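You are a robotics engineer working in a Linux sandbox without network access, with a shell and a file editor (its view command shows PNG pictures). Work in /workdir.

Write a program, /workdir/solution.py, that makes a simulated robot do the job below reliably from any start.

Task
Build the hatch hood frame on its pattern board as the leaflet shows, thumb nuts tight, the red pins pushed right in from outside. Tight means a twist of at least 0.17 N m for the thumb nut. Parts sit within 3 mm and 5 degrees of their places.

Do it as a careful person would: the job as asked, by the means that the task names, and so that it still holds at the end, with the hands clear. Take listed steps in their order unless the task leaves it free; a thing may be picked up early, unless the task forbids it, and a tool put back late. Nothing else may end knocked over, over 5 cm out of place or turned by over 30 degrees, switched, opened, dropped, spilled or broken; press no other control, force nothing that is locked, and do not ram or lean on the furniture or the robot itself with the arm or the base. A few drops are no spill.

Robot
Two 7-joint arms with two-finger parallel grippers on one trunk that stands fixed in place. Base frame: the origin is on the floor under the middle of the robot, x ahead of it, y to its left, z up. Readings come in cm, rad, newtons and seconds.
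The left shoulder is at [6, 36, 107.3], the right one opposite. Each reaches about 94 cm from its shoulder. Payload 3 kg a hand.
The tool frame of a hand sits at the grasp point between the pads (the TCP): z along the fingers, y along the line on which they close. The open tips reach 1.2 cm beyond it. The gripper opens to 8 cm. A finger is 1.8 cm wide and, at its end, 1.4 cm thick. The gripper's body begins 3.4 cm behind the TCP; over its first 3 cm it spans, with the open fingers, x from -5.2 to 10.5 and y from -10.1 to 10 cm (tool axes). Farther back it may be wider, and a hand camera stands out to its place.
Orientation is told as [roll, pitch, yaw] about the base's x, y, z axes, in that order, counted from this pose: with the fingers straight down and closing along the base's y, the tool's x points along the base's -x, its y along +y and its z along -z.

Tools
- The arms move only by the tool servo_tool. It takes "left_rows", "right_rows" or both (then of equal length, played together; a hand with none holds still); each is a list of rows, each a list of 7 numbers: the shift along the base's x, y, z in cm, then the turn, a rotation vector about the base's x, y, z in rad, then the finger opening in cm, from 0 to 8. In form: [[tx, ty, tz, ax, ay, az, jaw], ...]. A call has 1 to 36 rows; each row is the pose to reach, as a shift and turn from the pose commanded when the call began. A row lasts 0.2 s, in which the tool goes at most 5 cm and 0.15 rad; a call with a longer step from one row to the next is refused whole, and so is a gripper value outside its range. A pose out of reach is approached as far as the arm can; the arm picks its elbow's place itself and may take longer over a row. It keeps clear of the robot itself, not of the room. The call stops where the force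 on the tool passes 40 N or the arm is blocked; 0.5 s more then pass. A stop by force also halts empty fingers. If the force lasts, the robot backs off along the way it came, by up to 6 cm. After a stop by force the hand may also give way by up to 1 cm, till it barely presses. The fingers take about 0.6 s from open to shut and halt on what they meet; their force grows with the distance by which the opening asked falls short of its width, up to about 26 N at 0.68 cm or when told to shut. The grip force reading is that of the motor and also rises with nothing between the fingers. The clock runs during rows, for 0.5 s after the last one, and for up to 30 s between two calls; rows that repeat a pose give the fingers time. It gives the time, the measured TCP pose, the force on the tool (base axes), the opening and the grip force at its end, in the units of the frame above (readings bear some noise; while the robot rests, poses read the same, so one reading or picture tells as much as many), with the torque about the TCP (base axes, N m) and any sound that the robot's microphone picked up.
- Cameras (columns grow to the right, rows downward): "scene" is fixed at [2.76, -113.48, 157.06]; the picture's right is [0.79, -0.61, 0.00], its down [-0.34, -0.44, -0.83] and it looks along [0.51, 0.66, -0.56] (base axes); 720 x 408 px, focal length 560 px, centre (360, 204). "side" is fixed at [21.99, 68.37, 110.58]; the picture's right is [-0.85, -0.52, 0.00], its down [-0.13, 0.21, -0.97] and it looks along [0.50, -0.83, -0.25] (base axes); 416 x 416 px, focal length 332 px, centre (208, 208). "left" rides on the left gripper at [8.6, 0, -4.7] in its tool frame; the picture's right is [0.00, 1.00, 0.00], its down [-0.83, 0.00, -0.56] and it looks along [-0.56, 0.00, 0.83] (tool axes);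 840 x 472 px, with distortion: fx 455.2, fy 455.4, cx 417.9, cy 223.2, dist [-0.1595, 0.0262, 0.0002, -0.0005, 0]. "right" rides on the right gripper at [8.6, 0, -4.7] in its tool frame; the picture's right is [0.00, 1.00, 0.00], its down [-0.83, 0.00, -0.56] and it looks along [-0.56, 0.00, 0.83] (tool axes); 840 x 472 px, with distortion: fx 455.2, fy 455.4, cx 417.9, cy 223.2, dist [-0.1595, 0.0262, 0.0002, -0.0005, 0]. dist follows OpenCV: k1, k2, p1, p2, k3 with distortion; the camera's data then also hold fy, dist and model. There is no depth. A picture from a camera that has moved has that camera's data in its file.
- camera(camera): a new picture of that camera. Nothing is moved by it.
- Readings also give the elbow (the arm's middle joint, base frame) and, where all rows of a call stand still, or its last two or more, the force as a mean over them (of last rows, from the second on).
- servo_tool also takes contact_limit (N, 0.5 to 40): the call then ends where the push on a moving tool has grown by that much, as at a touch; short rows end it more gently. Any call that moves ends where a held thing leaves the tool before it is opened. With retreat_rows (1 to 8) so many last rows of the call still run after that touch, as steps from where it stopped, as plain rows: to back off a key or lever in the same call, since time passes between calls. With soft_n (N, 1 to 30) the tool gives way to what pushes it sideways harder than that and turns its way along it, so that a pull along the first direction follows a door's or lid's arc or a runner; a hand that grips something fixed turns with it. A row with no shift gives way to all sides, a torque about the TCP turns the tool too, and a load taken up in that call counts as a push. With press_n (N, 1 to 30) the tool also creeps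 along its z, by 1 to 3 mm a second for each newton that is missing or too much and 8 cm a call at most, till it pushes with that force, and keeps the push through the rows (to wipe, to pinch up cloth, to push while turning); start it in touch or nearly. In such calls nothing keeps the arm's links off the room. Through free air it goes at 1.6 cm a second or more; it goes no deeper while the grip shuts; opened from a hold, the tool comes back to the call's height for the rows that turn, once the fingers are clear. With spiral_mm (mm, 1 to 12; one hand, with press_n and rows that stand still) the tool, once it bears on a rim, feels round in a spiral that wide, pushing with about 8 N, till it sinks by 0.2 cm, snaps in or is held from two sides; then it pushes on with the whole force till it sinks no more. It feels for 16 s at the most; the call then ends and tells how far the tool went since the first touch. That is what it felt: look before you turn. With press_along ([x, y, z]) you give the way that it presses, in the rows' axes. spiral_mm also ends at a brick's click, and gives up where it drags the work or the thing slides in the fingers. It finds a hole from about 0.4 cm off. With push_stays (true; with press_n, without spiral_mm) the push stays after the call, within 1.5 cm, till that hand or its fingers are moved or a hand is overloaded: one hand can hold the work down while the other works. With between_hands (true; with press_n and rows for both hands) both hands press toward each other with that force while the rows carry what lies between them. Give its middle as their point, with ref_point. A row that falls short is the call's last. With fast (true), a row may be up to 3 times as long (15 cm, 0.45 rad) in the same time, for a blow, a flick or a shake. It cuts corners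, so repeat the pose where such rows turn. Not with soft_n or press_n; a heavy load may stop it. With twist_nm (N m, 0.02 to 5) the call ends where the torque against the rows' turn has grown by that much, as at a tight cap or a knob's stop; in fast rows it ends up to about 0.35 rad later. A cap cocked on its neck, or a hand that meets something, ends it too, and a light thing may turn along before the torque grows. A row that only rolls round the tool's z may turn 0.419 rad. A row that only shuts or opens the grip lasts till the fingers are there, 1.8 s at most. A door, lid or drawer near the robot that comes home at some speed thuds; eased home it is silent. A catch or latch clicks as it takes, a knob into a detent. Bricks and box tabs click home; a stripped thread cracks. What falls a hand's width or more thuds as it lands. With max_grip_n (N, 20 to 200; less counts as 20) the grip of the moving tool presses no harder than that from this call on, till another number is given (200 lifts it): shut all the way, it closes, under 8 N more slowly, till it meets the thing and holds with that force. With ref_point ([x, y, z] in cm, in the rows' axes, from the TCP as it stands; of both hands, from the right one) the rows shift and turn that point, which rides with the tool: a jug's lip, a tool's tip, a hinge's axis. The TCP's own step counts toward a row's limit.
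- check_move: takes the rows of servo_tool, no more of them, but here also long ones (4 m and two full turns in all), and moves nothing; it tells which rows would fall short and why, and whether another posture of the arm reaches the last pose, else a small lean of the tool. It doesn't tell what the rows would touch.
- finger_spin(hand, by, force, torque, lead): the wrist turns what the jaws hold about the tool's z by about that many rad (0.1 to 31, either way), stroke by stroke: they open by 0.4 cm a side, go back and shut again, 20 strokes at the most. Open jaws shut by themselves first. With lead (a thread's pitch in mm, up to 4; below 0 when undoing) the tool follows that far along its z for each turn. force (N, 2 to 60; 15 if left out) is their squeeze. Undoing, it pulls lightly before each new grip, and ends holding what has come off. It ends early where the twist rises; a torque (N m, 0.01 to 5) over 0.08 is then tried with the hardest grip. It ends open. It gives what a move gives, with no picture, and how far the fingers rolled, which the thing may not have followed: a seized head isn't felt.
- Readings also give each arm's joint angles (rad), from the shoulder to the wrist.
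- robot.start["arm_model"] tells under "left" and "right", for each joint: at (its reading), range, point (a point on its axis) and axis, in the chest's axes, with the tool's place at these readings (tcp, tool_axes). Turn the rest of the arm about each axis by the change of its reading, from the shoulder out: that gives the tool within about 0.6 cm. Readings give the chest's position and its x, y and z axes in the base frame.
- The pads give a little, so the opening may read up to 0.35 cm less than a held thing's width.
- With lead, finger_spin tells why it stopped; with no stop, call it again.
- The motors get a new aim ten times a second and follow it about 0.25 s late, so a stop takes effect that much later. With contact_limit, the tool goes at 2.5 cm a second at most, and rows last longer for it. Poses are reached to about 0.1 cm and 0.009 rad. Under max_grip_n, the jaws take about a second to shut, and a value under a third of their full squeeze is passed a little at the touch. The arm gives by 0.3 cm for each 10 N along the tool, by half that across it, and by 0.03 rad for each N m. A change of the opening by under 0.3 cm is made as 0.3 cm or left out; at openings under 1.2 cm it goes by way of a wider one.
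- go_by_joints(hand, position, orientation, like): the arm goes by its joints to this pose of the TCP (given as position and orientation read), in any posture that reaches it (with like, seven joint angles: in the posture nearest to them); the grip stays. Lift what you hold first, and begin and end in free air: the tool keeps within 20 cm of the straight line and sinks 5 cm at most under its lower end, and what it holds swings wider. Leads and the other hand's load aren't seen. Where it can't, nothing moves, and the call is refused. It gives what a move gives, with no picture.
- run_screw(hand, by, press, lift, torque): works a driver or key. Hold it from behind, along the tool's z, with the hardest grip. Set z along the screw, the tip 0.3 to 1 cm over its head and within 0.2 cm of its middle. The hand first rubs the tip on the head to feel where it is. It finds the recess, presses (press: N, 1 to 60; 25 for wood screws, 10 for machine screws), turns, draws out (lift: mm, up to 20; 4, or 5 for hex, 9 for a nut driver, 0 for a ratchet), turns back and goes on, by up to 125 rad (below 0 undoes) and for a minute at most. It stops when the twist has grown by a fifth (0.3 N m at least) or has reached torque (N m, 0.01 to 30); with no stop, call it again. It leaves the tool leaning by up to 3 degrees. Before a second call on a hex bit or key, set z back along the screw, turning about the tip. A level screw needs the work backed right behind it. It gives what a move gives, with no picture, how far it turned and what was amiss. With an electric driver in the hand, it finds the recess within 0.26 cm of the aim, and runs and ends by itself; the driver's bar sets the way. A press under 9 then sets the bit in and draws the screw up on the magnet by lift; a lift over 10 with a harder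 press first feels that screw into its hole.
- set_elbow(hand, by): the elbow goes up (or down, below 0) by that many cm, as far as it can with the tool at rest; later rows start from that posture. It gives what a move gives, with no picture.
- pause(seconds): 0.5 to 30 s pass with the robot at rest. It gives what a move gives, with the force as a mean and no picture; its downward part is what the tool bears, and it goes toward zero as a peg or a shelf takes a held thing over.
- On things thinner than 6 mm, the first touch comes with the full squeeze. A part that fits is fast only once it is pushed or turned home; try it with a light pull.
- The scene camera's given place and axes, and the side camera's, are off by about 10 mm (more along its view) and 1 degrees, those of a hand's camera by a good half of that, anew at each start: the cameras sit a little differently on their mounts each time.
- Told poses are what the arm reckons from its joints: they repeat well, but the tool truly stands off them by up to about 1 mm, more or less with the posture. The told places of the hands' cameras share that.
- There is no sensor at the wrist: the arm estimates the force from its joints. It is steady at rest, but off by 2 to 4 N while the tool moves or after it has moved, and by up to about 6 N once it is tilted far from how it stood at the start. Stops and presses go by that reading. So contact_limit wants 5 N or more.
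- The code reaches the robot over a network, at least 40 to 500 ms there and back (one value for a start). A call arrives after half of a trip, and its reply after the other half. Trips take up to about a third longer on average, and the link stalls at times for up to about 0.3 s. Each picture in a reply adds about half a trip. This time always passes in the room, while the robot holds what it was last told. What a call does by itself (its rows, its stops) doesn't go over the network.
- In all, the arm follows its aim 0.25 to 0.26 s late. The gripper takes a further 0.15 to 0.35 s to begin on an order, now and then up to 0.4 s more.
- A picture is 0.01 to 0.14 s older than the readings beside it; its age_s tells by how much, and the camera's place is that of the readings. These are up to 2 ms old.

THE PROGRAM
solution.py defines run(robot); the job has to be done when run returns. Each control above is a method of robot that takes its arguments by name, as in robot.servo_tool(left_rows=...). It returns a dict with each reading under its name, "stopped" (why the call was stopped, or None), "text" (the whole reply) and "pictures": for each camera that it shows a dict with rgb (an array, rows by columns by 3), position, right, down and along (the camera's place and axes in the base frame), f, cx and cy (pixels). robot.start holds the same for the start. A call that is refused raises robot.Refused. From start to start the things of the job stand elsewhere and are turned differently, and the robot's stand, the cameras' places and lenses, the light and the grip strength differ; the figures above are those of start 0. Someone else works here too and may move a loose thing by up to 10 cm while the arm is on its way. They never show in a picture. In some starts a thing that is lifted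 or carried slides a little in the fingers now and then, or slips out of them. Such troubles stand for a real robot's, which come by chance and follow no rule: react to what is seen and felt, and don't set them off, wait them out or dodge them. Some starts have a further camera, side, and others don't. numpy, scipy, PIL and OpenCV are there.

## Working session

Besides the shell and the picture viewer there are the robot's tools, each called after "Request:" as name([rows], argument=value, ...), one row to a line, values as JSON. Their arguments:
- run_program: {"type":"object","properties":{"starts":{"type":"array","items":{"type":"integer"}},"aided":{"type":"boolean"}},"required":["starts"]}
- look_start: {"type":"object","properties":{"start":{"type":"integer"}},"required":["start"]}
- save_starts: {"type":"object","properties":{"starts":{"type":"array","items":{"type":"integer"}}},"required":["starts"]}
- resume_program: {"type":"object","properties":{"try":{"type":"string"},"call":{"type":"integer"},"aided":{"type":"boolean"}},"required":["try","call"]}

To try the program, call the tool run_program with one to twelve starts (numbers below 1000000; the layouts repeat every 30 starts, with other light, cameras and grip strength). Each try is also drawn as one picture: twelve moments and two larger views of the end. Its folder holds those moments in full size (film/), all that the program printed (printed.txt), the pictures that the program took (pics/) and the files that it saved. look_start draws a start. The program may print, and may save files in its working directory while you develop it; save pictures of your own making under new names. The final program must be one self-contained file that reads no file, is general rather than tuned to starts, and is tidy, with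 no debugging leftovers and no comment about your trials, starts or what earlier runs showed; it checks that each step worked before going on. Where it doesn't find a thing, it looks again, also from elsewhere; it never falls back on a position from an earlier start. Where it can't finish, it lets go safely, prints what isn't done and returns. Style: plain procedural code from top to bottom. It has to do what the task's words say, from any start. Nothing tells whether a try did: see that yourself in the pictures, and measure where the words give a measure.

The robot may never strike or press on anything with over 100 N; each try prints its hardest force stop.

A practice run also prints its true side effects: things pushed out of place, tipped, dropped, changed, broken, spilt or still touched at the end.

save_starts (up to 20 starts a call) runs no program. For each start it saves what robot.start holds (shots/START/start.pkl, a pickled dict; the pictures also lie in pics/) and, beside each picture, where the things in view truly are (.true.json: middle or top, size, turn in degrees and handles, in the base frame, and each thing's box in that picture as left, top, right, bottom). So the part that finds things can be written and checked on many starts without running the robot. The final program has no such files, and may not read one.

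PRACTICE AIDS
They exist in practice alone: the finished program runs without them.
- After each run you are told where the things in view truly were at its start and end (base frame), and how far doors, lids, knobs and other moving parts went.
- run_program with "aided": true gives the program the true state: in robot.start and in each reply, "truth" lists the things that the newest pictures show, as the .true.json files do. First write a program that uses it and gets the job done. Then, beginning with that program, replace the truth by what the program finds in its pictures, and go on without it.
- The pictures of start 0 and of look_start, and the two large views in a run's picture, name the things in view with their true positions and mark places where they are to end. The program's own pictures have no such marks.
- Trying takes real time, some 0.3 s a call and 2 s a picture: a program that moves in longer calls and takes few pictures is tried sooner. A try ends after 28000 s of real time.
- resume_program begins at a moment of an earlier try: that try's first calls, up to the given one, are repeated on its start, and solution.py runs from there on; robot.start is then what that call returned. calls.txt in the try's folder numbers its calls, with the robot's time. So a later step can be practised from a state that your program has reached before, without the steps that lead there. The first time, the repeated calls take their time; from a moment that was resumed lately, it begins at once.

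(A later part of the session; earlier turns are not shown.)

```bash
cd /workdir; cat src/5_looking*
```

```text
# ---------------------------------------------------------------- looking

def view_from(hand, picture):
    view = make_view(picture)
    view["hand"], view["eye"] = hand, view["told"] @ rig["camera_error"][hand]
    own, other = (robot_solids(h, tool(h), float(reading(h, "finger_gap"))) for h in (hand, OTHER[hand]))
    view["arms"] = own[:7] + other
    rig["view"][hand] = view
    return view


def look(hand):
    """A new view. The camera's told place is finer than the pose readings, so it also gives the hand's pose."""
    view = view_from(hand, command("camera", camera=hand)["pictures"][hand])
    offsets = rig["camera_offsets"][hand]
    offset = inv(read_pose(hand) @ CAMERA) @ view["told"]
    offsets.append(np.r_[offset[:3, 3], turn_between(np.eye(4), offset)])
    mean = np.mean(offsets[:12], axis=0)
    view["tool"] = view["told"] @ inv(CAMERA @ rigid(mean[:3], mean[3:]))
    rig["pose"][hand] = between_poses(tool(hand), view["tool"], 0.5)
    return view


def viewpoint(target, reach, yaw=0.0, lean=(0, 0, 0)):
    """The pose in which a hand's camera has the target in the middle of its picture, from that far."""
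    pose = hand_pose((0, 0, 0), yaw, lean)
    return shifted(pose, np.asarray(target) - transform(pose @ CAMERA, reach * Z))


def viewpoints(hand, spots, reaches, points, blockers, earlier=(), steep=1.0):
    """The best few free poses from which a hand sees the spots well, and otherwise than the earlier views."""
    target, present_yaw, options = spots.mean(0), yaw_and_lean(hand, tool(hand))[0], []
    for reach, yaw, tilt in itertools.product(reaches, np.arange(-8, 8) * pi / 8, (-0.75, -0.5, -0.25, 0.0, 0.25, 0.45)):
        pose = viewpoint(target, reach, yaw, transform(flat(0, 0, 0, yaw), tilt * Y))
        if reachable(hand, pose, 1.0):
            eye = pose @ CAMERA
            alike = max([eye[:3, 2] @ unit(target - view["eye"][:3, 3]) for view in earlier], default=0)
            awkward = (tilt ** 2 + 2 * (tilt < -0.6) + 8 * posture(hand, pose)[1][2, 1] ** 2 + 0.5 * crampedness(hand, pose)
                       + 0.1 * abs(yaw_and_lean(hand, pose)[0] - present_yaw))
            options.append((0.05 * reach + 2 * steep * eye[2, 2] + 2.5 * max(0, alike) ** 3 + awkward, pose))
    rated = []
    for cost, pose in sorted(options, key=lambda option: option[0]):
        if (len(rated) < 4 or cost < sorted(entry[0] for entry in rated)[3]) and room(hand, pose, 8.0, points) > 1.2:
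            eye = pose @ CAMERA
            covered = hidden(spots, eye[:3, 3], blockers + robot_solids(hand, pose, 8.0)[:6], 0.3)
            share = np.mean(in_picture(rig["view"][hand], transform(inv(eye), spots), 30) & ~covered)
            rated += [(cost + 4 * (1 - share), pose)] if share > 0.3 else []
    return [pose for _, pose in sorted(rated, key=lambda option: option[0])[:4]]


def observe(hand, spots, reaches, earlier=(), steep=1.0, *left_out):
    """A view of the spots from the best viewpoint that the hand can get to, or None."""
    spots, points, other = np.atleast_2d(spots), obstacles(hand), OTHER[hand]
    blockers = solids_near(rigid(spots.mean(0)), *left_out) + robot_solids(other, tool(other), rig["opening"][other])
    for pose in viewpoints(hand, spots, reaches, points, blockers, earlier, steep):
        if route(hand, tool(hand), pose, rig["opening"][hand], points, fussy=False) is not None:
            travel(hand, pose)
            if rig["opening"][hand] < 8:
                set_fingers(hand, 8.0)
            return look(hand)
    return None


def calibrate(views, guess):
    """Finds the board, how each hand's camera truly sits, and how far each arm is off in reckoning its place.

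    They are found first from where each view has the board, and then from all its edges at once.
    """
    def split(x):
        errors = {hand: rig["camera_error"][hand] @ rigid(*x[7 + 6 * k:13 + 6 * k].reshape(2, 3)) for k, hand in enumerate(HANDS)}
        return guess @ flat(*x[:4]), errors, {hand: rig["bias"][hand] + MIRRORED[hand] * x[4:7] for hand in HANDS}

    def in_cameras(x):
        board, errors, biases = split(x)
        return [inv(view["told"] @ errors[view["hand"]]) @ shifted(board, biases[view["hand"]]) for view in views]

    def misses(x):
        return np.concatenate([x / spread] + [weight * (project(view, transform(pose, points)) - pixels).ravel()
                                              for view, pose, (weight, points, pixels) in zip(views, in_cameras(x), sightings)])

    spread, sightings = np.array([1, 1, 1, 0.03] + [0.1] * 3 + 2 * [1, 1, 1, 0.015, 0.015, 0.015]), []
    for view in views:
        pose, quality, _ = fit_pose(SHAPES["board"], [view], guess, [0.7, 0.7, 0.7, 0.01, 0.01, 0.015])
        points = visible_edges(view, SHAPES["board"], pose, ())[0][::20]
        sightings.append((quality ** 2, points, project(view, transform(inv(view["eye"]) @ pose, points))))
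    guess, rig["camera_error"], rig["bias"] = split(least_squares(misses, 0 * spread, x_scale=spread, loss="soft_l1").x)
    values, quality, _ = fit(SHAPES["board"], views, lambda x: [view["eye"] @ pose for view, pose in zip(views, in_cameras(x))], spread / 12)
    guess, rig["camera_error"], rig["bias"] = split(values)
    for view in views:
        view["eye"] = view["told"] @ rig["camera_error"][view["hand"]]
    return guess, quality


PAINTED = {"pad": [(x, y, 0.8) for x in (-11, -3, 0, 3, 11) for y in (-1, 1)],
           "batten": [(x, y, 0.8) for x in (-9, -5, 0, 5, 9) for y in (-0.4, 0.4)],
           "nut": [(0.6 * sx, 0.6 * sy, 1.5) for sx, sy in CORNERS],
           "pin": [(x, y, 0) for x in (-2.0, -1.5) for y in (-0.3, 0.3)],
           "mount": [(x, y, PLATE_THICKNESS) for x in (-0.8, 1.2) for y in (-0.8, 0.8)],
           "weight": [(1.9 * sx, 1.9 * sy, 1.4) for sx, sy in CORNERS]}
HOLES = {"pad": [(s * STUD_X, 0, PAD_THICKNESS) for s in SIGNS], "batten": [(s * 11, 0, 1.05) for s in SIGNS],
         "mount": [(x, 0, PLATE_THICKNESS) for x in (0, 2.5)]}
COLOURS = {"pad": lambda r, g, b: (r > 1.25 * g) & (r < 2.3 * g) & (g > b),
           "batten": lambda r, g, b: (g > 140) & (b > 0.7 * r),
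           "nut": lambda r, g, b: (g < 95) & (r < 1.4 * g),
           "pin": lambda r, g, b: (r > 1.8 * g) & (b > 0.75 * g),
           "weight": lambda r, g, b: (r > 1.8 * g) & (b > 0.75 * g),
           "mount": lambda r, g, b: (r < 1.5 * g) & (g < 1.3 * r) & (r < 1.7 * b)}


def solids_near(pose, *left_out):
    """The solids of the things that may hide something at this pose."""
    return [solid for thing in things
            if thing["kind"] not in ("board", "leaflet", "unseen") and not any(thing is one for one in left_out)
            and distance(thing["pose"], pose) < (40 if thing["kind"] == "bow" else 20)
            for solid in solids_of(thing["kind"], thing["pose"])]


def colour_share(kind, views, pose, blockers):
    """The share of a few spots on a part that have its colour, times the share of its empty holes that look dark."""
    def colours(view, spots, cover=()):
        spots = transform(pose, spots)
        seen = transform(inv(view["eye"]), spots)
        free = in_picture(view, seen) & ~hidden(spots, view["eye"][:3, 3], [*view["arms"], *blockers, *cover], 0.05)
        return sample(smoothed(view), project(view, seen)[None])[0][free]

    if kind not in PAINTED:
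        return 1.0
    pegs = [(at, half, is_round) for at, half, is_round in solids_besides(None) if is_round and half[0] < 0.29]
    painted, dark, own = [], [], solids_of(kind, pose @ rigid(-0.1 * Z)) + grown(pegs, 0.15)
    for view in views:
        painted += list(COLOURS[kind](*colours(view, PAINTED[kind]).T))
        for centre in HOLES.get(kind, ()) if pose[2, 2] > 0.9 else ():
            spots = colours(view, np.add(centre, [(0, 0, 0), (0, 0.7, 0), (0, -0.7, 0)]), own).mean(1)
            dark += [spots[0] < 0.8 * spots[1:].min()] if len(spots) == 3 else []
    return np.mean(painted or 0) * np.mean(dark + [True])


def nearest_views(views, pose, count):
    """The views that show a place best."""
    def rank(view):
        seen = transform(inv(view["eye"]), pose[:3, 3])
        covered = hidden(pose[None, :3, 3], view["eye"][:3, 3], view["arms"], 0.5)[0]
        return norm(seen) * (1 if in_picture(view, seen, 25) and not covered else 3)
    return sorted(views, key=rank)[:count]


def resting_spread(kind):
    """How well the pose of a part that lies flat is known before it is measured."""
    return np.array([0.2, 0.2, 0.05, 0, 0, {"nut": 0, "pin": 0.06, "mount": 0.05}.get(kind, 0.015)])


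def floor_under(point):
    """The height of the board, the rack or else the bench under a point."""
    for thing in things:
        at, half, _ = solids_of(thing["kind"], thing["pose"])[0]
        if thing["kind"] in ("board", "rack") and (np.abs(transform(inv(at), point)) < half)[:2].all():
            return at[2, 3] + half[2]
    return bench["top"]


def rested(kind, pose):
    """The pose, set exactly on the floor under it if it is nearly there."""
    bottom = min(transform(pose, CLOUDS[kind]), key=lambda point: point[2])
    drop = floor_under(bottom) - bottom[2] + 0.02 * (kind == "pin")
    return shifted(pose, drop * Z) if abs(drop) < 0.35 else pose


def candidates(kind, views, count):
    """Places where a thing of this kind may stand on the bench, each with its quality, the best first."""
    yaws = {"nut": [0.0], "weight": [0.0], "pad": np.arange(-pi / 2, pi / 2, 0.02), "batten": np.arange(-pi / 2, pi / 2, 0.02),
            "rack": np.arange(-0.5, 0.5, 0.02)}.get(kind, np.arange(-pi, pi, 0.1))
    found = []
    for pose, _ in search(SHAPES[kind], views, bench_area(), bench["top"] + PIN_RADIUS * (kind == "pin"), yaws, count):
        blockers, best = solids_near(pose), nearest_views(views, pose, 4)
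        if colour_share(kind, best, pose, blockers) > 0.1:
            pose, quality, seen = fit_pose(SHAPES[kind], best, pose, resting_spread(kind), blockers)
            found.append((quality * colour_share(kind, best, pose, blockers) * min(1, seen / 60), rested(kind, pose)))
    return sorted(found, key=lambda entry: -entry[0])


def tilts(rolls, pitches):
    return [rigid(turn=pitch * Y) @ rigid(turn=roll * X) for roll in rolls for pitch in pitches]


# How a part that has fallen may lie: its tilts, and the yaws that are tried with each.
TUMBLES = {"pad": (tilts((0, 0.3, -0.3, pi / 2, 2.7, pi), np.arange(-6, 7) * 0.045), np.arange(0, 2 * pi, 0.04)),
           "batten": (tilts((0, 0.4, -0.4, pi / 2), np.arange(0, 1.1, 0.04)), np.arange(0, 2 * pi, 0.04)),
           "mount": (tilts((*np.arange(-5, 6) * 0.35, pi), np.arange(-5, 6) * 0.12) + tilts([0], [1.65]), np.arange(0, 2 * pi, 0.12)),
           "nut": (tilts([0], (0, 0.3, 1.07, 1.3, 1.57, 2.85, pi)), np.arange(0, 2 * pi, 0.25)),
           "pin": (tilts([0], np.arange(-7, 8) * 0.2), np.arange(0, 2 * pi, 0.15)),
           "bow": (tilts(np.arange(-2, 3) * 0.08, (0, 0.1, 0.2, *np.arange(0.3, 1.9, 0.1))), np.arange(0, 2 * pi, 0.06))}


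def is_loose(thing):
    return thing["kind"] in TUMBLES and not thing["built"]


def solids_besides(part):
    return [solid for thing in things if thing is not part for solid in solids_of(thing["kind"], thing["pose"])]


def without_known(view, part):
    """The view with the edges of all other things blanked, and with those things hiding what is behind them."""
    mask = np.ones(view["image"].shape[:2], np.float32)
    for thing in (thing for thing in things if thing is not part):
        to_camera = inv(view["eye"]) @ thing["pose"]
        points, tangents = outline(SHAPES[thing["kind"]], inv(to_camera)[:3, 3])
        ends = np.stack([transform(to_camera, points + s * 0.2 * tangents) for s in SIGNS], 1)
        cv2.polylines(mask, np.rint(project(view, ends[in_picture(view, ends, -20).all(1)])).astype(np.int32), False, 0, 6)
    return {**view, "open": mask, "arms": view["arms"] + grown(solids_besides(part), -0.35)}


def in_colour_of(kind, view):
    """The view blurred wherever it is far from the colour of a part whose colour is telling."""
    if kind not in ("nut", "pin", "batten"):
        return view
    image = smoothed(view)
    near = cv2.dilate(cv2.erode(np.float32(COLOURS[kind](*cv2.split(image))), np.ones((5, 5))), np.ones((21, 21)))
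    near = cv2.blur(near, (9, 9))[..., None]
    return {**view, "image": near * image + (1 - near) * cv2.blur(image, (31, 31))}


def can_rest(part, pose):
    """Whether a part at this pose would touch something, and be inside nothing that it could not have pushed aside."""
    points = transform(pose, CLOUDS[part["kind"]])
    height = points[:, 2].min() - bench["top"]
    fixed = [solid for thing in things if not is_loose(thing) for solid in solids_of(thing["kind"], thing["pose"])]
    return min(gap(fixed, points), height) > -0.45 and min(gap(solids_besides(part), points), height) < 0.5


def tidied(kind, pose):
    """The pose with a round part's y axis level, and without a tilt that is too slight to be real."""
    if kind == "pin" and abs(pose[2, 0]) < 0.95:
        level = unit(cross(Z, pose[:3, 0]))
        pose = frame(pose[:3, 3], cross(pose[:3, 0], level), level)
    if tilt_of(pose) < 0.3 / RADII[kind]:
        pose = flat(*middle_of(kind, pose), yaw_of(pose)) @ rigid(-MIDDLES[kind])
    elif kind == "nut" and tilt_of(pose) < 2.8:
        pose = frame(pose[:3, 3], pose[:3, 2], cross(Z, pose[:3, 2]))
    return rested(kind, pose)


def level_axes(pose, about):
    """Axes that lie along those of the base at this point, in the frame of the pose."""
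    return inv(pose) @ rigid(about)


def refined(part, views, pose):
    """Fits a fallen part from a rough pose. Returns a rank, the quality and the pose."""
    kind, middle = part["kind"], middle_of(part["kind"], pose)
    spread, blockers = np.repeat([1, 1 / RADII[kind]], 3), solids_near(pose, part)
    for size in (0.25, 0.08):
        pose, quality, seen = fit_pose(SHAPES[kind], views, pose, size * spread, blockers, level_axes(pose, middle))
    usual = 1 + len(views) * len(outline(SHAPES[kind], np.array([9, 9, 30]))[0])
    quality *= colour_share(kind, views, pose, []) * min(1, seen / (0.35 * usual)) * can_rest(part, pose)
    note("  cand", quality, seen, usual, colour_share(kind, views, pose, []), can_rest(part, pose), p6(pose))
    return (quality - 0.6 * LEAST_QUALITY[kind]) * np.sqrt(seen), quality, pose


def fallen_candidates(part, views, area, lies, count):
    """Poses in which a part may have come to rest: where it was thought to be, or in the area with one of these tilts.

    More than count are tried as long as none fits well.
    """
    kind, top, surface = part["kind"], bench["top"], KDTree(CLOUDS[part["kind"]])
    tinted, scale, peaks = [in_colour_of(kind, view) for view in views], 4.5 if kind == "bow" else 7, []
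    for levels in [(top, top + 4.2)] + [(top + 18, top + 21)] * (kind == "batten"):
        peaks += search_tilted(SHAPES[kind], tinted, area, levels, lies, TUMBLES[kind][1], scale)
    tried, found = [], []
    for pose in [part["pose"], *part["hints"]] + [pose for _, pose in sorted(peaks, key=lambda peak: -peak[0])[:500]]:
        if len(found) >= count * (1 if any(quality > GOOD_QUALITY[kind] for _, quality, _ in found) else 5):
            break
        if all(surface.query(transform(inv(other) @ pose, CLOUDS[kind]))[0].max() > 0.5 for other in tried):
            tried.append(pose)
            best = nearest_views(views, rigid(middle_of(kind, pose)), 4)
            if colour_share(kind, best, pose, []) > 0.3:
                found.append(refined(part, best, pose))
    return found


def likeliest_pose(part, views, area, tilted=True):
    """How a part most likely lies in this area, and the quality of that. Tilts are tried unless it clearly lies flat."""
    views = [without_known(view, part) for view in views]
    found = fallen_candidates(part, views, area, [np.eye(4)], 7)
    if tilted and all(quality < 0.6 for _, quality, _ in found):
        found += fallen_candidates(part, views, area, TUMBLES[part["kind"]][0], 30)
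    return max(found, key=lambda entry: entry[0], default=(0, 0, None))[1:]
```

```bash
cd /workdir; cat src/6_planning*
```

```text
# ---------------------------------------------------------------- choosing grips
# A grip holds the hand's pose in the part's frame, the width between the fingers, a cost, and its
# use: to "fit" the part under the hand's own camera, to fit it "watched" by the other hand's
# camera, only to "shift" it to a better place, only to "drag" it there, to "right" it after a fall,
# or to "pluck" it from a spot where no proper grip gets at it.

def grip(point, width, use, yaw, pitch, roll=0.0, cost=0.0, tips=True, play=1.2):
    """With tips, the point gives the height of the lower corner of the finger tips."""
    pose = flat(*point, yaw) @ rigid(turn=roll * X) @ rigid(turn=pitch * Y) @ FINGERS_DOWN
    if tips:
        pose = shifted(pose, (1.2 * np.cos(pitch) + 0.9 * abs(np.sin(pitch))) * Z - 0.6 * pose[:3, 2] * (1, 1, 0))
    cost += 2 * (pitch ** 2 + roll ** 2) + 1.5 * (use == "watched") + 1.5 * max(0.0, 1.2 - play)
    return {"pose": pose, "width": width, "opening": width + play, "use": use, "cost": cost}


def grips_for(kind):
    pitches, found = np.arange(-6, 7) / 10, []
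    for yaw, toward_camera in ((0.0, -1), (pi, 1)):
        if kind == "pad":
            found += [grip((toward_camera * x, 0, 0.2), 3.6, "fit" if 0 <= x <= 2.5 and pitch > -0.45 else "shift", yaw, pitch, cost=0.2 * abs(x), play=play)
                      for x in (0, 2.5, -3, 5, -5) for pitch in pitches[::2] for play in (1.2, 0.6)]
            found += [grip((s * 8.3, 0, PAD_THICKNESS + 0.1), 0.5, "drag", yaw + askew, pitch, cost=1.0)
                      for s in SIGNS for askew in np.arange(2, 9) * pi / 10 for pitch in (-0.55, -0.42, -0.3, 0, 0.3)]
        if kind == "batten":
            found += [grip((toward_camera * x, 0, 0.2), 2.0, "fit" if 4 <= x <= 6 and pitch > -0.35 else "shift", yaw, pitch, cost=0.2 * abs(x - 4.5), play=play)
                      for x in (4.5, 6, 0, -4.5, 9, -9) for pitch in pitches[::2] for play in (1.2, 0.6)]
            found += [grip((s * 11.8, 0, 0.2), 2.0 + 1.5 * abs(askew), "drag", yaw + askew, pitch, cost=1.0 + abs(askew))
                      for s in SIGNS for askew in (0, 0.4, -0.4) for pitch in (-0.5, 0, 0.4, 0.7)]
        if kind == "mount":
            found += [grip((FORK_OFFSET, 0, 0.9), 2 * FORK_HALF_WIDTH, "fit" if yaw == 0 and pitch > -0.45 else "watched", yaw, pitch)
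                      for pitch in np.arange(-5, 10) / 10]
            found += [grip((FORK_OFFSET, 0, 1.3), 2.72, "shift", yaw + pi / 2, pitch, cost=0.5) for pitch in np.arange(-5, 10) / 10]
            found += [grip((x, 0, z), width, "drag", yaw + askew, pitch, cost=1.0 + abs(askew)) for pitch in (0.45, 0.6, 0.75, 0.9)
                      for x, z, width, askew in [(-0.3, 0.06, 2.8 + abs(a), a) for a in (0, 0.35, -0.35)] + [(FORK_OFFSET, 1.3, 3.1, a) for a in (0.4, 0.8, 1.2, -0.4, -0.8, -1.2)]]
            found += [grip((FORK_OFFSET + s * 1.9, 0, 0.8), 2.72, "drag", yaw + pi / 2, pitch, cost=2.0, play=5.0) for s in SIGNS for pitch in (0.6, 0.7, 0.8)]
        if kind == "pin":
            found += [grip((-1.75, 0, 0.12 - PIN_RADIUS), 2 * PIN_RADIUS, "fit" if yaw and pitch > 0 else "shift", yaw, pitch)
                      for pitch in np.arange(-3, 8) / 10]
            found += [grip((-0.09, 0, 0.12 - PIN_RADIUS), 4.93, "shift", yaw + pi / 2, pitch, cost=1.5, play=0.8) for pitch in pitches[2::2]]
        if kind == "bow":
            found += [grip((0, y, BOW_HEIGHT), 2.18, "watched", yaw + pi / 2, pitch, roll, 0.2 * abs(y), tips=False)
                      for y in (0, 2.75, -2.75) for pitch in (0, 0.15, -0.15, 0.3) for roll in np.arange(-5, 6) / 10
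                      if y or abs(roll) < 0.25]
    if kind == "nut":
        found = [grip((0, 0, 1.9), 2.35, "fit", yaw, pitch, cost=8 * abs(pitch), tips=False)
                 for yaw in np.arange(16) * pi / 8 for pitch in (0, 0.25, -0.25, 0.35, -0.35)]
    return found


# Where a part can be pinched from any side: the point, the line on which the fingers close, and the width.
PINCHES = {"pad": [((x, 0, 0.6), (0, np.cos(a), np.sin(a)), 3.6 * np.cos(a) + PAD_THICKNESS * abs(np.sin(a)))
                   for x in (0, 4, -4, 10.5, -10.5) for a in (0, 0.3, -0.3, 0.55, -0.55, pi / 2)],
           "batten": [((x, 0, 0.5), line, width) for x in (0, 4, -4, 8, -8) for line, width in ((Y, 2.0), (Z, 1.05))],
           "mount": [((FORK_OFFSET, 0, 2.2), X, 2.72), ((FORK_OFFSET, 0, 2.0), Y, 2 * FORK_HALF_WIDTH),
                     *[((x, 0, 0.25), Y, 2.8) for x in (-0.4, 2.5, FORK_OFFSET)]],
           "nut": [((0, 0, 1.4), line, 2.35) for line in (X, Y, X + Y, X - Y)] + [((0, 0, 1.0), Z, NUT_HEIGHT)],
           "pin": [((-1.75, 0, 0), Y, 2 * PIN_RADIUS)],
           "bow": [((0, y, BOW_HEIGHT), np.cos(a) * X + np.sin(a) * Z, 2.18) for y in (2.75, -2.75) for a in np.arange(0, pi, 0.15)]}


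def righting_grips(kind):
    poses = [(frame(point, s * np.array(line)) @ rigid(turn=pi / 2 * X) @ rigid(turn=angle * Y), width)
             for point, line, width in PINCHES[kind] for s in SIGNS for angle in np.arange(0, 2 * pi, 0.1)]
    return [{"pose": backed_off(pose, back), "width": width, "opening": width + 1.2, "use": "right",
             "cost": 2 * back + 0.1 * norm(pose[:3, 3] - MIDDLES[kind])}
            for pose, width in poses for back in (0, 0.5, 0.9) if kind != "bow" or abs(pose[1, 2]) < 0.4 and back < 0.9]


def plucking_grips(kind):
    """Pinches that are narrow, and at random a little off-centre and askew."""
    random, found = np.random.default_rng(len(failures)), []
    for proper in random.choice(righting_grips(kind), 8000):
        aside, askew = random.uniform(-0.7, 0.7), random.normal(0, 0.25, 3)
        pose = proper["pose"] @ rigid(aside * X, askew)
        x, y, z = transform(inv(pose), CLOUDS[kind]).T
        span = y[(np.abs(x) < 1.1) & (z < 1.3) & (np.abs(y) < 4)]
        found.append({"pose": pose @ rigid((span.min() + span.max()) / 2 * Y), "width": np.ptp(span), "opening": np.ptp(span) + 0.5,
                      "use": "pluck", "cost": proper["cost"] + abs(aside) + 3 * norm(askew[::2])})
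    return found


GRIPS = {kind: grips_for(kind) for kind in PINCHES}
failures = []  # the hands and their poses where the present step has gone wrong


def backed_off(pose, by=4.5):
    return pose @ rigid(-by * Z)


def strain(hand, pose, opening, points, way):
    """What it costs to have the open hand at this pose and to shift it by way; infinite if that can't be done or keeps failing."""
    alike = sum(hand == other and distance(pose, there) < 3 and norm(turn_between(pose, there)) < 0.25 for other, there in failures)
    if alike > 2 or not all(reachable(hand, one) for one in (pose, shifted(pose, way), backed_off(pose))):
        return np.inf
    least = np.inf
    for other in (pose, shifted(pose, way), backed_off(pose)):
        least = min(least, room(hand, other, opening, points))
        if least < 0:
            return np.inf
    _, wrist, span, _, bend = posture(hand, pose)
    awkward = 0.01 * span + 0.12 * max(0.0, span - 68) ** 2 + max(0.0, 0.3 - bend) + wrist[2, 1] ** 2 / 2 + 0.3 * crampedness(hand, pose)
    return max(0.0, 0.8 - least) + awkward + 0.4 * alike ** 2


def usable_grips(kind, place, pairs, surroundings):
    """The cost of each of these pairs of hand and grip number that is possible with the part at this place."""
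    points = np.vstack([surroundings, transform(place["pose"], CLOUDS[kind])])
    grips = GRIPS[kind]
    costs = {(hand, k): grips[k]["cost"] / 2 + strain(hand, place["pose"] @ grips[k]["pose"], grips[k]["opening"], points, place["way"])
             for hand, k in pairs}
    return {pair: cost for pair, cost in costs.items() if cost < np.inf}


def first_usable(kind, place, pairs, surroundings):
    """As usable_grips, but goes through the pairs only until some are possible."""
    for k in range(0, min(len(pairs), 60), 10):
        costs = usable_grips(kind, place, pairs[k:k + 10], surroundings)
        if costs:
            return costs
    return {}


def lies_free(kind, pose, points, margin):
    """Whether a part at this pose keeps the margin from all that stands higher than its bottom."""
    solids = solids_of(kind, pose)
    return gap(solids, points[points[:, 2] > lowest(solids) + 0.25], margin + 0.1) > margin


def plan(part, goals, uses, stops=()):
    """The possible moves of a part: to one of the goals, or with stops to one from which a goal can be reached.

    A goal or stop holds a pose and the way from there to where the part is free. A move holds
    the cost, the part, the hand, the grip and the goal or stop. Uses tells which grips may fit the part.
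    """
    kind, grips, points = part["kind"], GRIPS[part["kind"]], clouds(part)
    pairs = list(itertools.product(HANDS, range(len(grips))))
    fitting = [pair for pair in pairs if grips[pair[1]]["use"] in uses]
    if not stops:
        taking = usable_grips(kind, part, fitting, points)
        return [(taking[hand, k] + cost, part, hand, grips[k], goal)
                for goal in goals for (hand, k), cost in usable_grips(kind, goal, taking, points).items()]
    ending, moves = {}, []
    for goal in goals:
        for pair, cost in usable_grips(kind, goal, fitting, points).items():
            ending[pair] = min(cost, ending.get(pair, np.inf))
    taking = usable_grips(kind, part, pairs, points) if ending else {}
    lifting = sorted((pair for pair in pairs if grips[pair[1]]["use"] != "drag"), key=lambda pair: grips[pair[1]]["cost"])
    for stop in stops if taking else ():
        if lies_free(kind, stop["pose"], points, 0.8):
            slides = (abs(stop["pose"][2, 3] - part["pose"][2, 3]) < 0.5 and norm(turn_between(part["pose"], stop["pose"])) < 0.5
                      and all(lies_free(kind, between_poses(part["pose"], stop["pose"], t), points, 0.3) for t in (0.3, 0.5, 0.7)))
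            movers = [pair for pair in sorted(taking, key=taking.get) if slides or grips[pair[1]]["use"] != "drag"]
            arriving = first_usable(kind, stop, movers, points)
            leaving = first_usable(kind, stop, sorted(ending, key=ending.get) if arriving else [], points)
            if arriving and not leaving and not any(pair in taking for pair in lifting):
                leaving = first_usable(kind, stop, lifting, points)
            onward = min([cost + ending.get(pair, 20) for pair, cost in leaving.items()], default=np.inf)
            moves += [(2 + taking[hand, k] + cost + onward, part, hand, grips[k], stop)
                      for (hand, k), cost in arriving.items() if leaving]
    return moves


def release(kind, grip, up):
    """The tilt that has this axis of a part upward, and how far the part falls if the grip lets it go so."""
    tilt = rigid(turn=unit(cross(up, Z)) * np.arccos(min(up[2], 1)))
    solids = robot_solids("right", tilt @ grip["pose"], grip["opening"])
    return tilt, max(0.0, lowest(solids_of(kind, tilt)) - min(lowest(solids[:6]) - 0.1, lowest(solids[6:-4]) - 0.45))


def releases(part, grip):
    """Releases that leave a part nearer to upright, each with its cost. A plucked part is let go as it lay.

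    An overturned pad comes round in stages: onto its pegs and an edge, onto that edge, and onto its bottom.
    """
    kind, up, lying = part["kind"], part["pose"][2, :3], tilt_of(part["pose"])
    line, gain = X if kind in ("pad", "batten") else grip["pose"][:3, 1], 0.4 if kind == "pad" else 0.6
    wanted = np.clip(lying - gain, 0.01, pi if kind == "pad" and lying > 2.9 else 1.7)
    ups = [Z] + [transform(rigid(turn=angle * axis), up) for axis in (unit(cross(up, Z)), line, -line)
                 for angle in np.arange(gain + 0.05, 2.0, 0.1) if kind != "bow"]
    for new_up in [up] if grip["use"] == "pluck" else [one for one in ups if one[2] > np.cos(wanted)]:
        if new_up @ grip["pose"][:3, 2] < -0.35:
            tilt, fall = release(kind, grip, new_up)
            if fall <= {"bow": 0, "pad": 4.5}.get(kind, 2.5):
                yield 4 * tilt_of(tilt) + (6 if kind == "pad" else 2) * fall, tilt, fall


def pinches(part, grips):
    """The ways to take hold of a fallen part: cost, hand and grip, the cheapest first."""
    points = np.vstack([clouds(part), transform(part["pose"], CLOUDS[part["kind"]])])
    found = [(grip["cost"] + strain(hand, part["pose"] @ grip["pose"], grip["opening"], points, part["way"]), hand, grip)
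             for grip in grips(part["kind"]) for hand in HANDS]
    return sorted((option for option in found if option[0] < np.inf), key=lambda option: option[0])


def plan_righting(part, grips):
    """Moves that set a fallen part down in the open: upright, or as nearly so as the grip can."""
    kind, points, moves = part["kind"], clouds(part), []
    options = [(taking + cost, hand, grip, tilt, fall) for taking, hand, grip in pinches(part, grips) for cost, tilt, fall in releases(part, grip)]
    places = [stop["pose"] for stop in resting_places(part) if lies_free(kind, stop["pose"], points, 1.2)]
    for cost, hand, grip, tilt, fall in sorted(options, key=lambda option: option[0])[:150]:
        for place in places if len(moves) < 60 else ():
            pose = place @ rigid(MIDDLES[kind]) @ tilt @ rigid(-MIDDLES[kind])
            pose = shifted(pose, (lowest(solids_of(kind, place)) + fall - lowest(solids_of(kind, pose))) * Z)
            there = strain(hand, pose @ grip["pose"], grip["opening"], points, 2 * Z) + 0.02 * distance(pose, part["pose"])
            moves += [(cost + there, part, hand, grip, {"pose": pose, "way": 2 * Z})] * bool(there < np.inf)
    return moves


def props(bow):
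    """Places where a bow can lean with its top on what is built, so that a finger gets under it."""
    points, side = clouds(bow), -np.sign(bow["pose"][2, 0])
    frame_points = np.vstack([transform(thing["pose"], CLOUDS[thing["kind"]]) for thing in things if thing["built"]])
    for x, y, yaw in itertools.product(np.arange(-22, 3, 3), np.arange(-31, 32, 3), np.arange(16) * pi / 8):
        standing = bench["board"] @ flat(x, y, -BOARD_THICKNESS, yaw)
        if stands_on_both_feet(standing) and gap([rod_solid(*transform(standing, [(side * 14, s * 4, 3.5) for s in SIGNS]), 1)], frame_points) < 0.1:
            leaning = [standing @ rigid(np.sin(tilt) * Z, side * tilt * Y) for tilt in np.arange(1.1, 1.45, 0.02)]
            free = list(itertools.takewhile(lambda pose: lies_free("bow", pose, points, 0.1), leaning))
            bar = transform(inv(free[-1]), frame_points) - BOW_HEIGHT * Z if free else np.zeros((0, 3))
            bearing = bar[np.hypot(bar[:, 0], bar[:, 2]) < 1.55, 1]
            if len(bearing) and bearing.min() < 3 and bearing.max() > -3:
                yield {"pose": free[-1], "way": 3 * Z}


def plan_propping(part):
    """Moves that lean a bow that lies flat on what is built, from where it can be taken to stand upright."""
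    points, takes, moves = clouds(part), pinches(part, righting_grips)[:30], []
    pairs = list(itertools.product(HANDS, range(len(GRIPS["bow"]))))
    for stop in props(part) if takes else ():
        arriving = [(cost + strain(hand, stop["pose"] @ grip["pose"], grip["opening"], points, stop["way"]), hand, grip) for cost, hand, grip in takes]
        onward = min(usable_grips("bow", stop, pairs, points).values(), default=10) if min(option[0] for option in arriving) < np.inf else 0
        moves += [(cost + onward, part, hand, grip, stop) for cost, hand, grip in arriving if cost < np.inf]
    return moves


def plan_clearing(part):
    """Moves that take a loose neighbour of a part well away from it. The nearest neighbour costs least."""
    points, moves = transform(part["pose"], CLOUDS[part["kind"]]), []
    for other in things:
        kind = other["kind"]
        wanted, apart = 5 if kind in ("mount", "bow") else 3, gap(solids_of(kind, other["pose"]), points, 5)
        if other is not part and is_loose(other) and apart < wanted:
            others = clouds(other)
            stops = [stop for stop in resting_places(other)
                     if lies_free(kind, stop["pose"], others, 1.5) and lies_free(kind, stop["pose"], points, wanted + 0.5)]
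            moves += [(cost + 3 * apart, *rest) for cost, *rest in plan(other, stops, ["fit", "watched", "shift"])]
    return moves


MATING_SPOTS = {"bow": [(x, s * STUD_Y, z) for s in SIGNS for x in (-1, 1) for z in (0, 1.5, -2, -3.5)],
                "mount": [(x, y, z) for x in (-1, 1, 3) for y in (-1, 1) for z in (PLATE_THICKNESS, -2)]}


def can_watch(part, hand, grip, pose):
    """Whether the other hand has a near viewpoint while this one holds the part at the pose."""
    holder, kind = within_reach(hand, pose @ grip["pose"]), part["kind"]
    points = np.vstack([clouds(part), transform(pose, CLOUDS[kind]), round_arm(hand, holder, grip["width"], True)])
    blockers = solids_near(pose, part) + robot_solids(hand, holder, grip["width"])
    return bool(viewpoints(OTHER[hand], transform(pose, MATING_SPOTS[kind]), (16, 22, 28, 33), points, blockers))


def has_way(part, hand, grip, goal):
    """Whether the hand can get to the part, and on from there to the goal, with a bow in sight of the other hand."""
    start, load = part["pose"] @ grip["pose"], solids_of(part["kind"], inv(grip["pose"]))
    above = shifted(goal["pose"], goal["way"] + 1.5 * Z)
    if part["kind"] == "bow" and "final" in goal and not can_watch(part, hand, grip, above):
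        return False
    if route(hand, parking_pose(hand), backed_off(start), grip["opening"], clouds(), fussy=False) is None:
        return False
    start, end = shifted(start, part["way"]), within_reach(hand, above @ grip["pose"])
    return grip["use"] == "drag" or route(hand, start, end, grip["width"], clouds(part), load, fussy=False) is not None


def resting_places(part):
    """Places where a part can be put down to be taken anew: near where it lies, on the board and beside it."""
    kind, board = part["kind"], bench["board"]
    on_board, yaws = [(-2, y) for y in (0, 4)], np.arange(8) * pi / 4
    beside = [(-18.5, y) for y in (-18, -6, 4, 14, 23)] + [(-6, -26), (-14, -40)]
    if kind in ("pad", "batten"):
        beside, yaws = [(x, y) for x in (-4, 0, 4) for y in (22, -24, -30)], [0, pi]
    if kind == "bow":
        on_board, beside = [(0, 0)], beside + [(x, y) for x in (-8, -2) for y in (21, 25, 29, -21)]
    centred = rigid({"mount": -2.7 * X, "pin": PIN_RADIUS * Z}.get(kind, 0 * X))
    poses = [board @ flat(*spot, z, yaw) @ centred for spots, z in ((on_board, 0), (beside, -BOARD_THICKNESS))
             for spot in spots for yaw in yaws]
    if tilt_of(part["pose"]) < 0.01 and lowest(solids_of(kind, part["pose"])) < bench["top"] + 0.5:
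        nearby = [shifted(part["pose"], (x, y, 0)) for x in (-9, -5, 0) for y in (-7.5, -5, -2.5, 0, 3, 6) if x or y]
        poses += [pose for pose in nearby if on_bench(transform(pose, CLOUDS[kind]))]
    if kind == "bow":
        poses = [pose for pose in poses if stands_on_both_feet(pose)]
    return [{"pose": pose, "way": 2 * Z} for pose in poses]


def stands_on_both_feet(bow):
    feet = transform(bow, [(1.5 * sx, sy * (STUD_Y + 1), 0) for sx, sy in CORNERS])
    return on_bench(feet) and all(abs(floor_under(foot) - foot[2]) < 0.2 for foot in feet)


def on_bench(points):
    """Whether the points lie within the part of the bench's top that the kit has been seen to cover."""
    return (points[:, :2] > bench["covered"][0]).all() and (points[:, :2] < bench["covered"][1]).all()
```

```bash
cd /workdir; cat src/7_survey*
```

```text
# ---------------------------------------------------------------- finding things

KIT = {"weight": 1, "pad": 2, "batten": 3, "mount": 4, "pin": 4, "nut": 4}
LEAST_QUALITY = {"board": 0.35, "rack": 0.3, "weight": 0.2, "bow": 0.25, "pad": 0.22, "batten": 0.35, "mount": 0.3, "pin": 0.25, "nut": 0.18}
GOOD_QUALITY = {"bow": 0.36, "pad": 0.5, "batten": 0.55, "mount": 0.42, "pin": 0.36, "nut": 0.36}
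LIFTS = {"pad": 3.3, "bow": 3.3, "nut": 1.1}


def add_thing(kind, pose, built=False):
    """A thing also holds the way by which it is lifted, and the poses that are tried first when it has to be found again."""
    things.append({"kind": kind, "pose": pose, "built": built, "way": LIFTS.get(kind, 2.3) * Z, "hints": []})


def nearer_hand(point):
    return min(HANDS, key=lambda hand: norm(point - SHOULDERS[hand]))


def find_board():
    """Looks over the bench from high up. Returns the board's rough pose and the view that shows it."""
    for y in (-14, -32, 4):
        move("right", viewpoint((75, y, 75), 38, 0, 0.3 * Y), step=3.5)
        view = look("right")
        _, pose = max(((score, pose) for height in (72, 73.5, 75, 76.5, 78) for pose, score in
                       search(SHAPES["board"], [view], ((60, 95), (y - 26, y + 26)), height, np.arange(-0.3, 0.31, 0.02), 1, 3)),
                      key=lambda entry: entry[0])
        pose, quality, _ = fit_pose(SHAPES["board"], [view], pose, [0.5, 0.5, 0.8, 0.015, 0.015, 0.02])
        if quality > LEAST_QUALITY["board"]:
            return flat(*pose[:3, 3], yaw_of(pose)), view
    raise Trouble("the pattern board was not found")


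def set_bench(board):
    """Starts the list of things with the board and the leaflet that leans behind it."""
    bench.update(board=board, top=board[2, 3] - BOARD_THICKNESS)
    things.clear()
    add_thing("board", board, built=True)
    add_thing("leaflet", board @ flat(14.2, 0, -0.9))


def bench_area(middle=None, size=None):
    """The part of the bench that is searched: all of it, or a square about a point."""
    x, y, _ = bench["board"][:3, 3]
    whole = np.array([(x - 27, x + 31), (y - 54, y + 48)])
    if middle is None:
        return whole
    return np.clip(np.add.outer(middle[:2], (-size, size)), whole[:, :1], whole[:, 1:])


def measure_bench(views):
    """Starts the list of things anew, with the board and the rack as these views have them."""
    board, quality = calibrate(views, bench["board"])
    note("calibrate", quality, p6(board), rig["bias"]["right"])
    if quality < LEAST_QUALITY["board"]:
        raise Trouble("the board could not be measured")
    set_bench(board)
    quality, rack = candidates("rack", views, 3)[0]
    note("rack", quality, p6(rack))
    if quality < LEAST_QUALITY["rack"]:
        raise Trouble("the rack with the bows was not found")
    add_thing("rack", rack)
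    for s in SIGNS:
        add_thing("bow", rack @ flat(0, s * 3.6, 0.8, pi / 2))


def overlaps(kind, pose):
    """Whether a part at this pose would be inside a known thing."""
    return any(gap(solids_of(kind, pose), transform(thing["pose"], CLOUDS[thing["kind"]])) < -0.25
               or thing["kind"] == kind and distance(thing["pose"], pose) < 1 for thing in things)


def add_loose_parts(views):
    for kind, number in KIT.items():
        for quality, pose in candidates(kind, views, 3 * number + 2):
            known = sum(thing["kind"] == kind for thing in things)
            if known < number and quality > LEAST_QUALITY[kind] and not overlaps(kind, pose):
                add_thing(kind, pose)
    bench["covered"] = clouds()[:, :2].min(0), clouds()[:, :2].max(0)
    return [kind for kind, number in KIT.items() if kind != "weight" and sum(thing["kind"] == kind for thing in things) < number]


def views_over(hand, spots):
    """Views of these places on the bench, which are given from the middle of the board."""
    return [view for x, y in spots if (view := observe(hand, transform(bench["board"], (x, y, -1)), (25, 31, 37, 42)))]


def survey():
    """Finds the board, the true places of both cameras, and all parts."""
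    high = max(108.0, *(tool(hand)[2, 3] for hand in HANDS))
    for hand in HANDS:
        look(hand)
        move(hand, shifted(tool(hand), (high - tool(hand)[2, 3]) * Z))
    move("left", hand_pose((66, 12, high)), hand_pose((60, 58, high)), step=3.5)
    board, view = find_board()
    set_bench(board)
    add_thing("unseen", board)
    views = [view]
    for hand, side in zip(HANDS, (-1, 1)):
        for spot in ((-5, 4 * side, 0), (-6, 2 * side, 0), (-4, 6 * side, 0), (-7, 0, 0), (-6, 5 * side, 0)):
            own = [view for view in views if view["hand"] == hand]
            views += filter(None, [observe(hand, transform(board, spot), (20, 26), own, 0.3)])
        if hand == "right":
            park(hand)
    views += views_over("left", [(-6, 38), (2, 38)])
    measure_bench(views)
    views += views_over("left", [(6, 22), (-2, 22), (-16, 26), (-17, 8)])
    park("left")
    views += views_over("right", [(-16, -8), (-16, -24), (-15, -40), (4, -40), (14, -34), (4, -25)])
    measure_bench(views)
    if add_loose_parts(views):
        views += look_over_bench()
        missing = add_loose_parts(views)
        if missing:
            raise Trouble(f"not all parts were found: {', '.join(missing)}")


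def look_over_bench():
    """Views of all the bench, each from the hand on that side."""
    views = []
    for hand, ys in zip(HANDS, ((-42, -28, -12), (4, 20, 32))):
        park(OTHER[hand])
        views += views_over(hand, [(x, y) for y in ys for x in (-18, -4, 10)])
    return views


def views_round(spots, reaches, earlier, part):
    """Two new views of the spots from different sides, by the nearer hand if it can take them."""
    views, nearer = [], nearer_hand(np.mean(spots, 0))
    for hand in (nearer, OTHER[nearer]):
        if not views:
            park(OTHER[hand])
            for _ in range(2):
                views += filter(None, [observe(hand, spots, reaches, earlier + views, 0.6, part)])
    return views


def check_neighbours(part, views):
    """Finds the loose parts round a part anew if they are not where they were, as it may have pushed them."""
    points = transform(part["pose"], CLOUDS[part["kind"]])
    for other in things:
        kind, pose = other["kind"], other["pose"]
        if other is not part and is_loose(other) and gap(solids_of(kind, pose), points, 6) < 6:
            best = [without_known(view, other) for view in nearest_views(views, rigid(middle_of(kind, pose)), 4)]
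            _, quality, seen = refined(other, best, pose)
            if quality < GOOD_QUALITY[kind]:
                quality, seen = likeliest_pose(other, views, bench_area(middle_of(kind, pose), RADII[kind] + 7), tilted=False)
            note("neighbour", kind, quality, p6(pose), p6(seen if quality else np.eye(4)))
            if quality > GOOD_QUALITY[kind]:
                other["pose"] = tidied(kind, seen)


def find_again(part):
    """Looks for a part that is not where it was thought to be: first near there, and then ever farther off.

    What is found has to bear a closer look. Returns the hand that took that look.
    """
    kind, radius, last, views = part["kind"], RADII[part["kind"]], part["pose"], []
    spot = middle_of(kind, last) * (1, 1, 0) + (bench["top"] + 3.5) * Z
    for size, demand in ((12, 1.0), (22, 0.9), (99, 0.8)):
        square = [spot + 0.4 * (size + radius) * np.array([sx, sy, 0]) for sx, sy in CORNERS]
        views += views_round(square, (25, 31, 37, 42), views, part) if size < 99 else look_over_bench()
        quality, pose = likeliest_pose(part, views, bench_area(spot, size + radius))
        if quality > 0.7 * LEAST_QUALITY[kind]:
            part["pose"] = pose
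            spots = transform(pose, CLOUDS[kind][np.linspace(0, len(CLOUDS[kind]) - 1, 12).astype(int)])
            close = views_round(spots, 15 + radius + np.array([0, 5, 10, 16]), [], part)
            views += close
            quality, pose = likeliest_pose(part, views, bench_area(middle_of(kind, pose), radius + 3))
            note("found", kind, quality, p6(pose if quality else np.eye(4)))
            if close and quality > demand * GOOD_QUALITY[kind]:
                part["pose"] = tidied(kind, pose)
                check_neighbours(part, views)
                return close[-1]["hand"]
            part["pose"] = last
    raise Trouble(f"a {kind} was lost")
```

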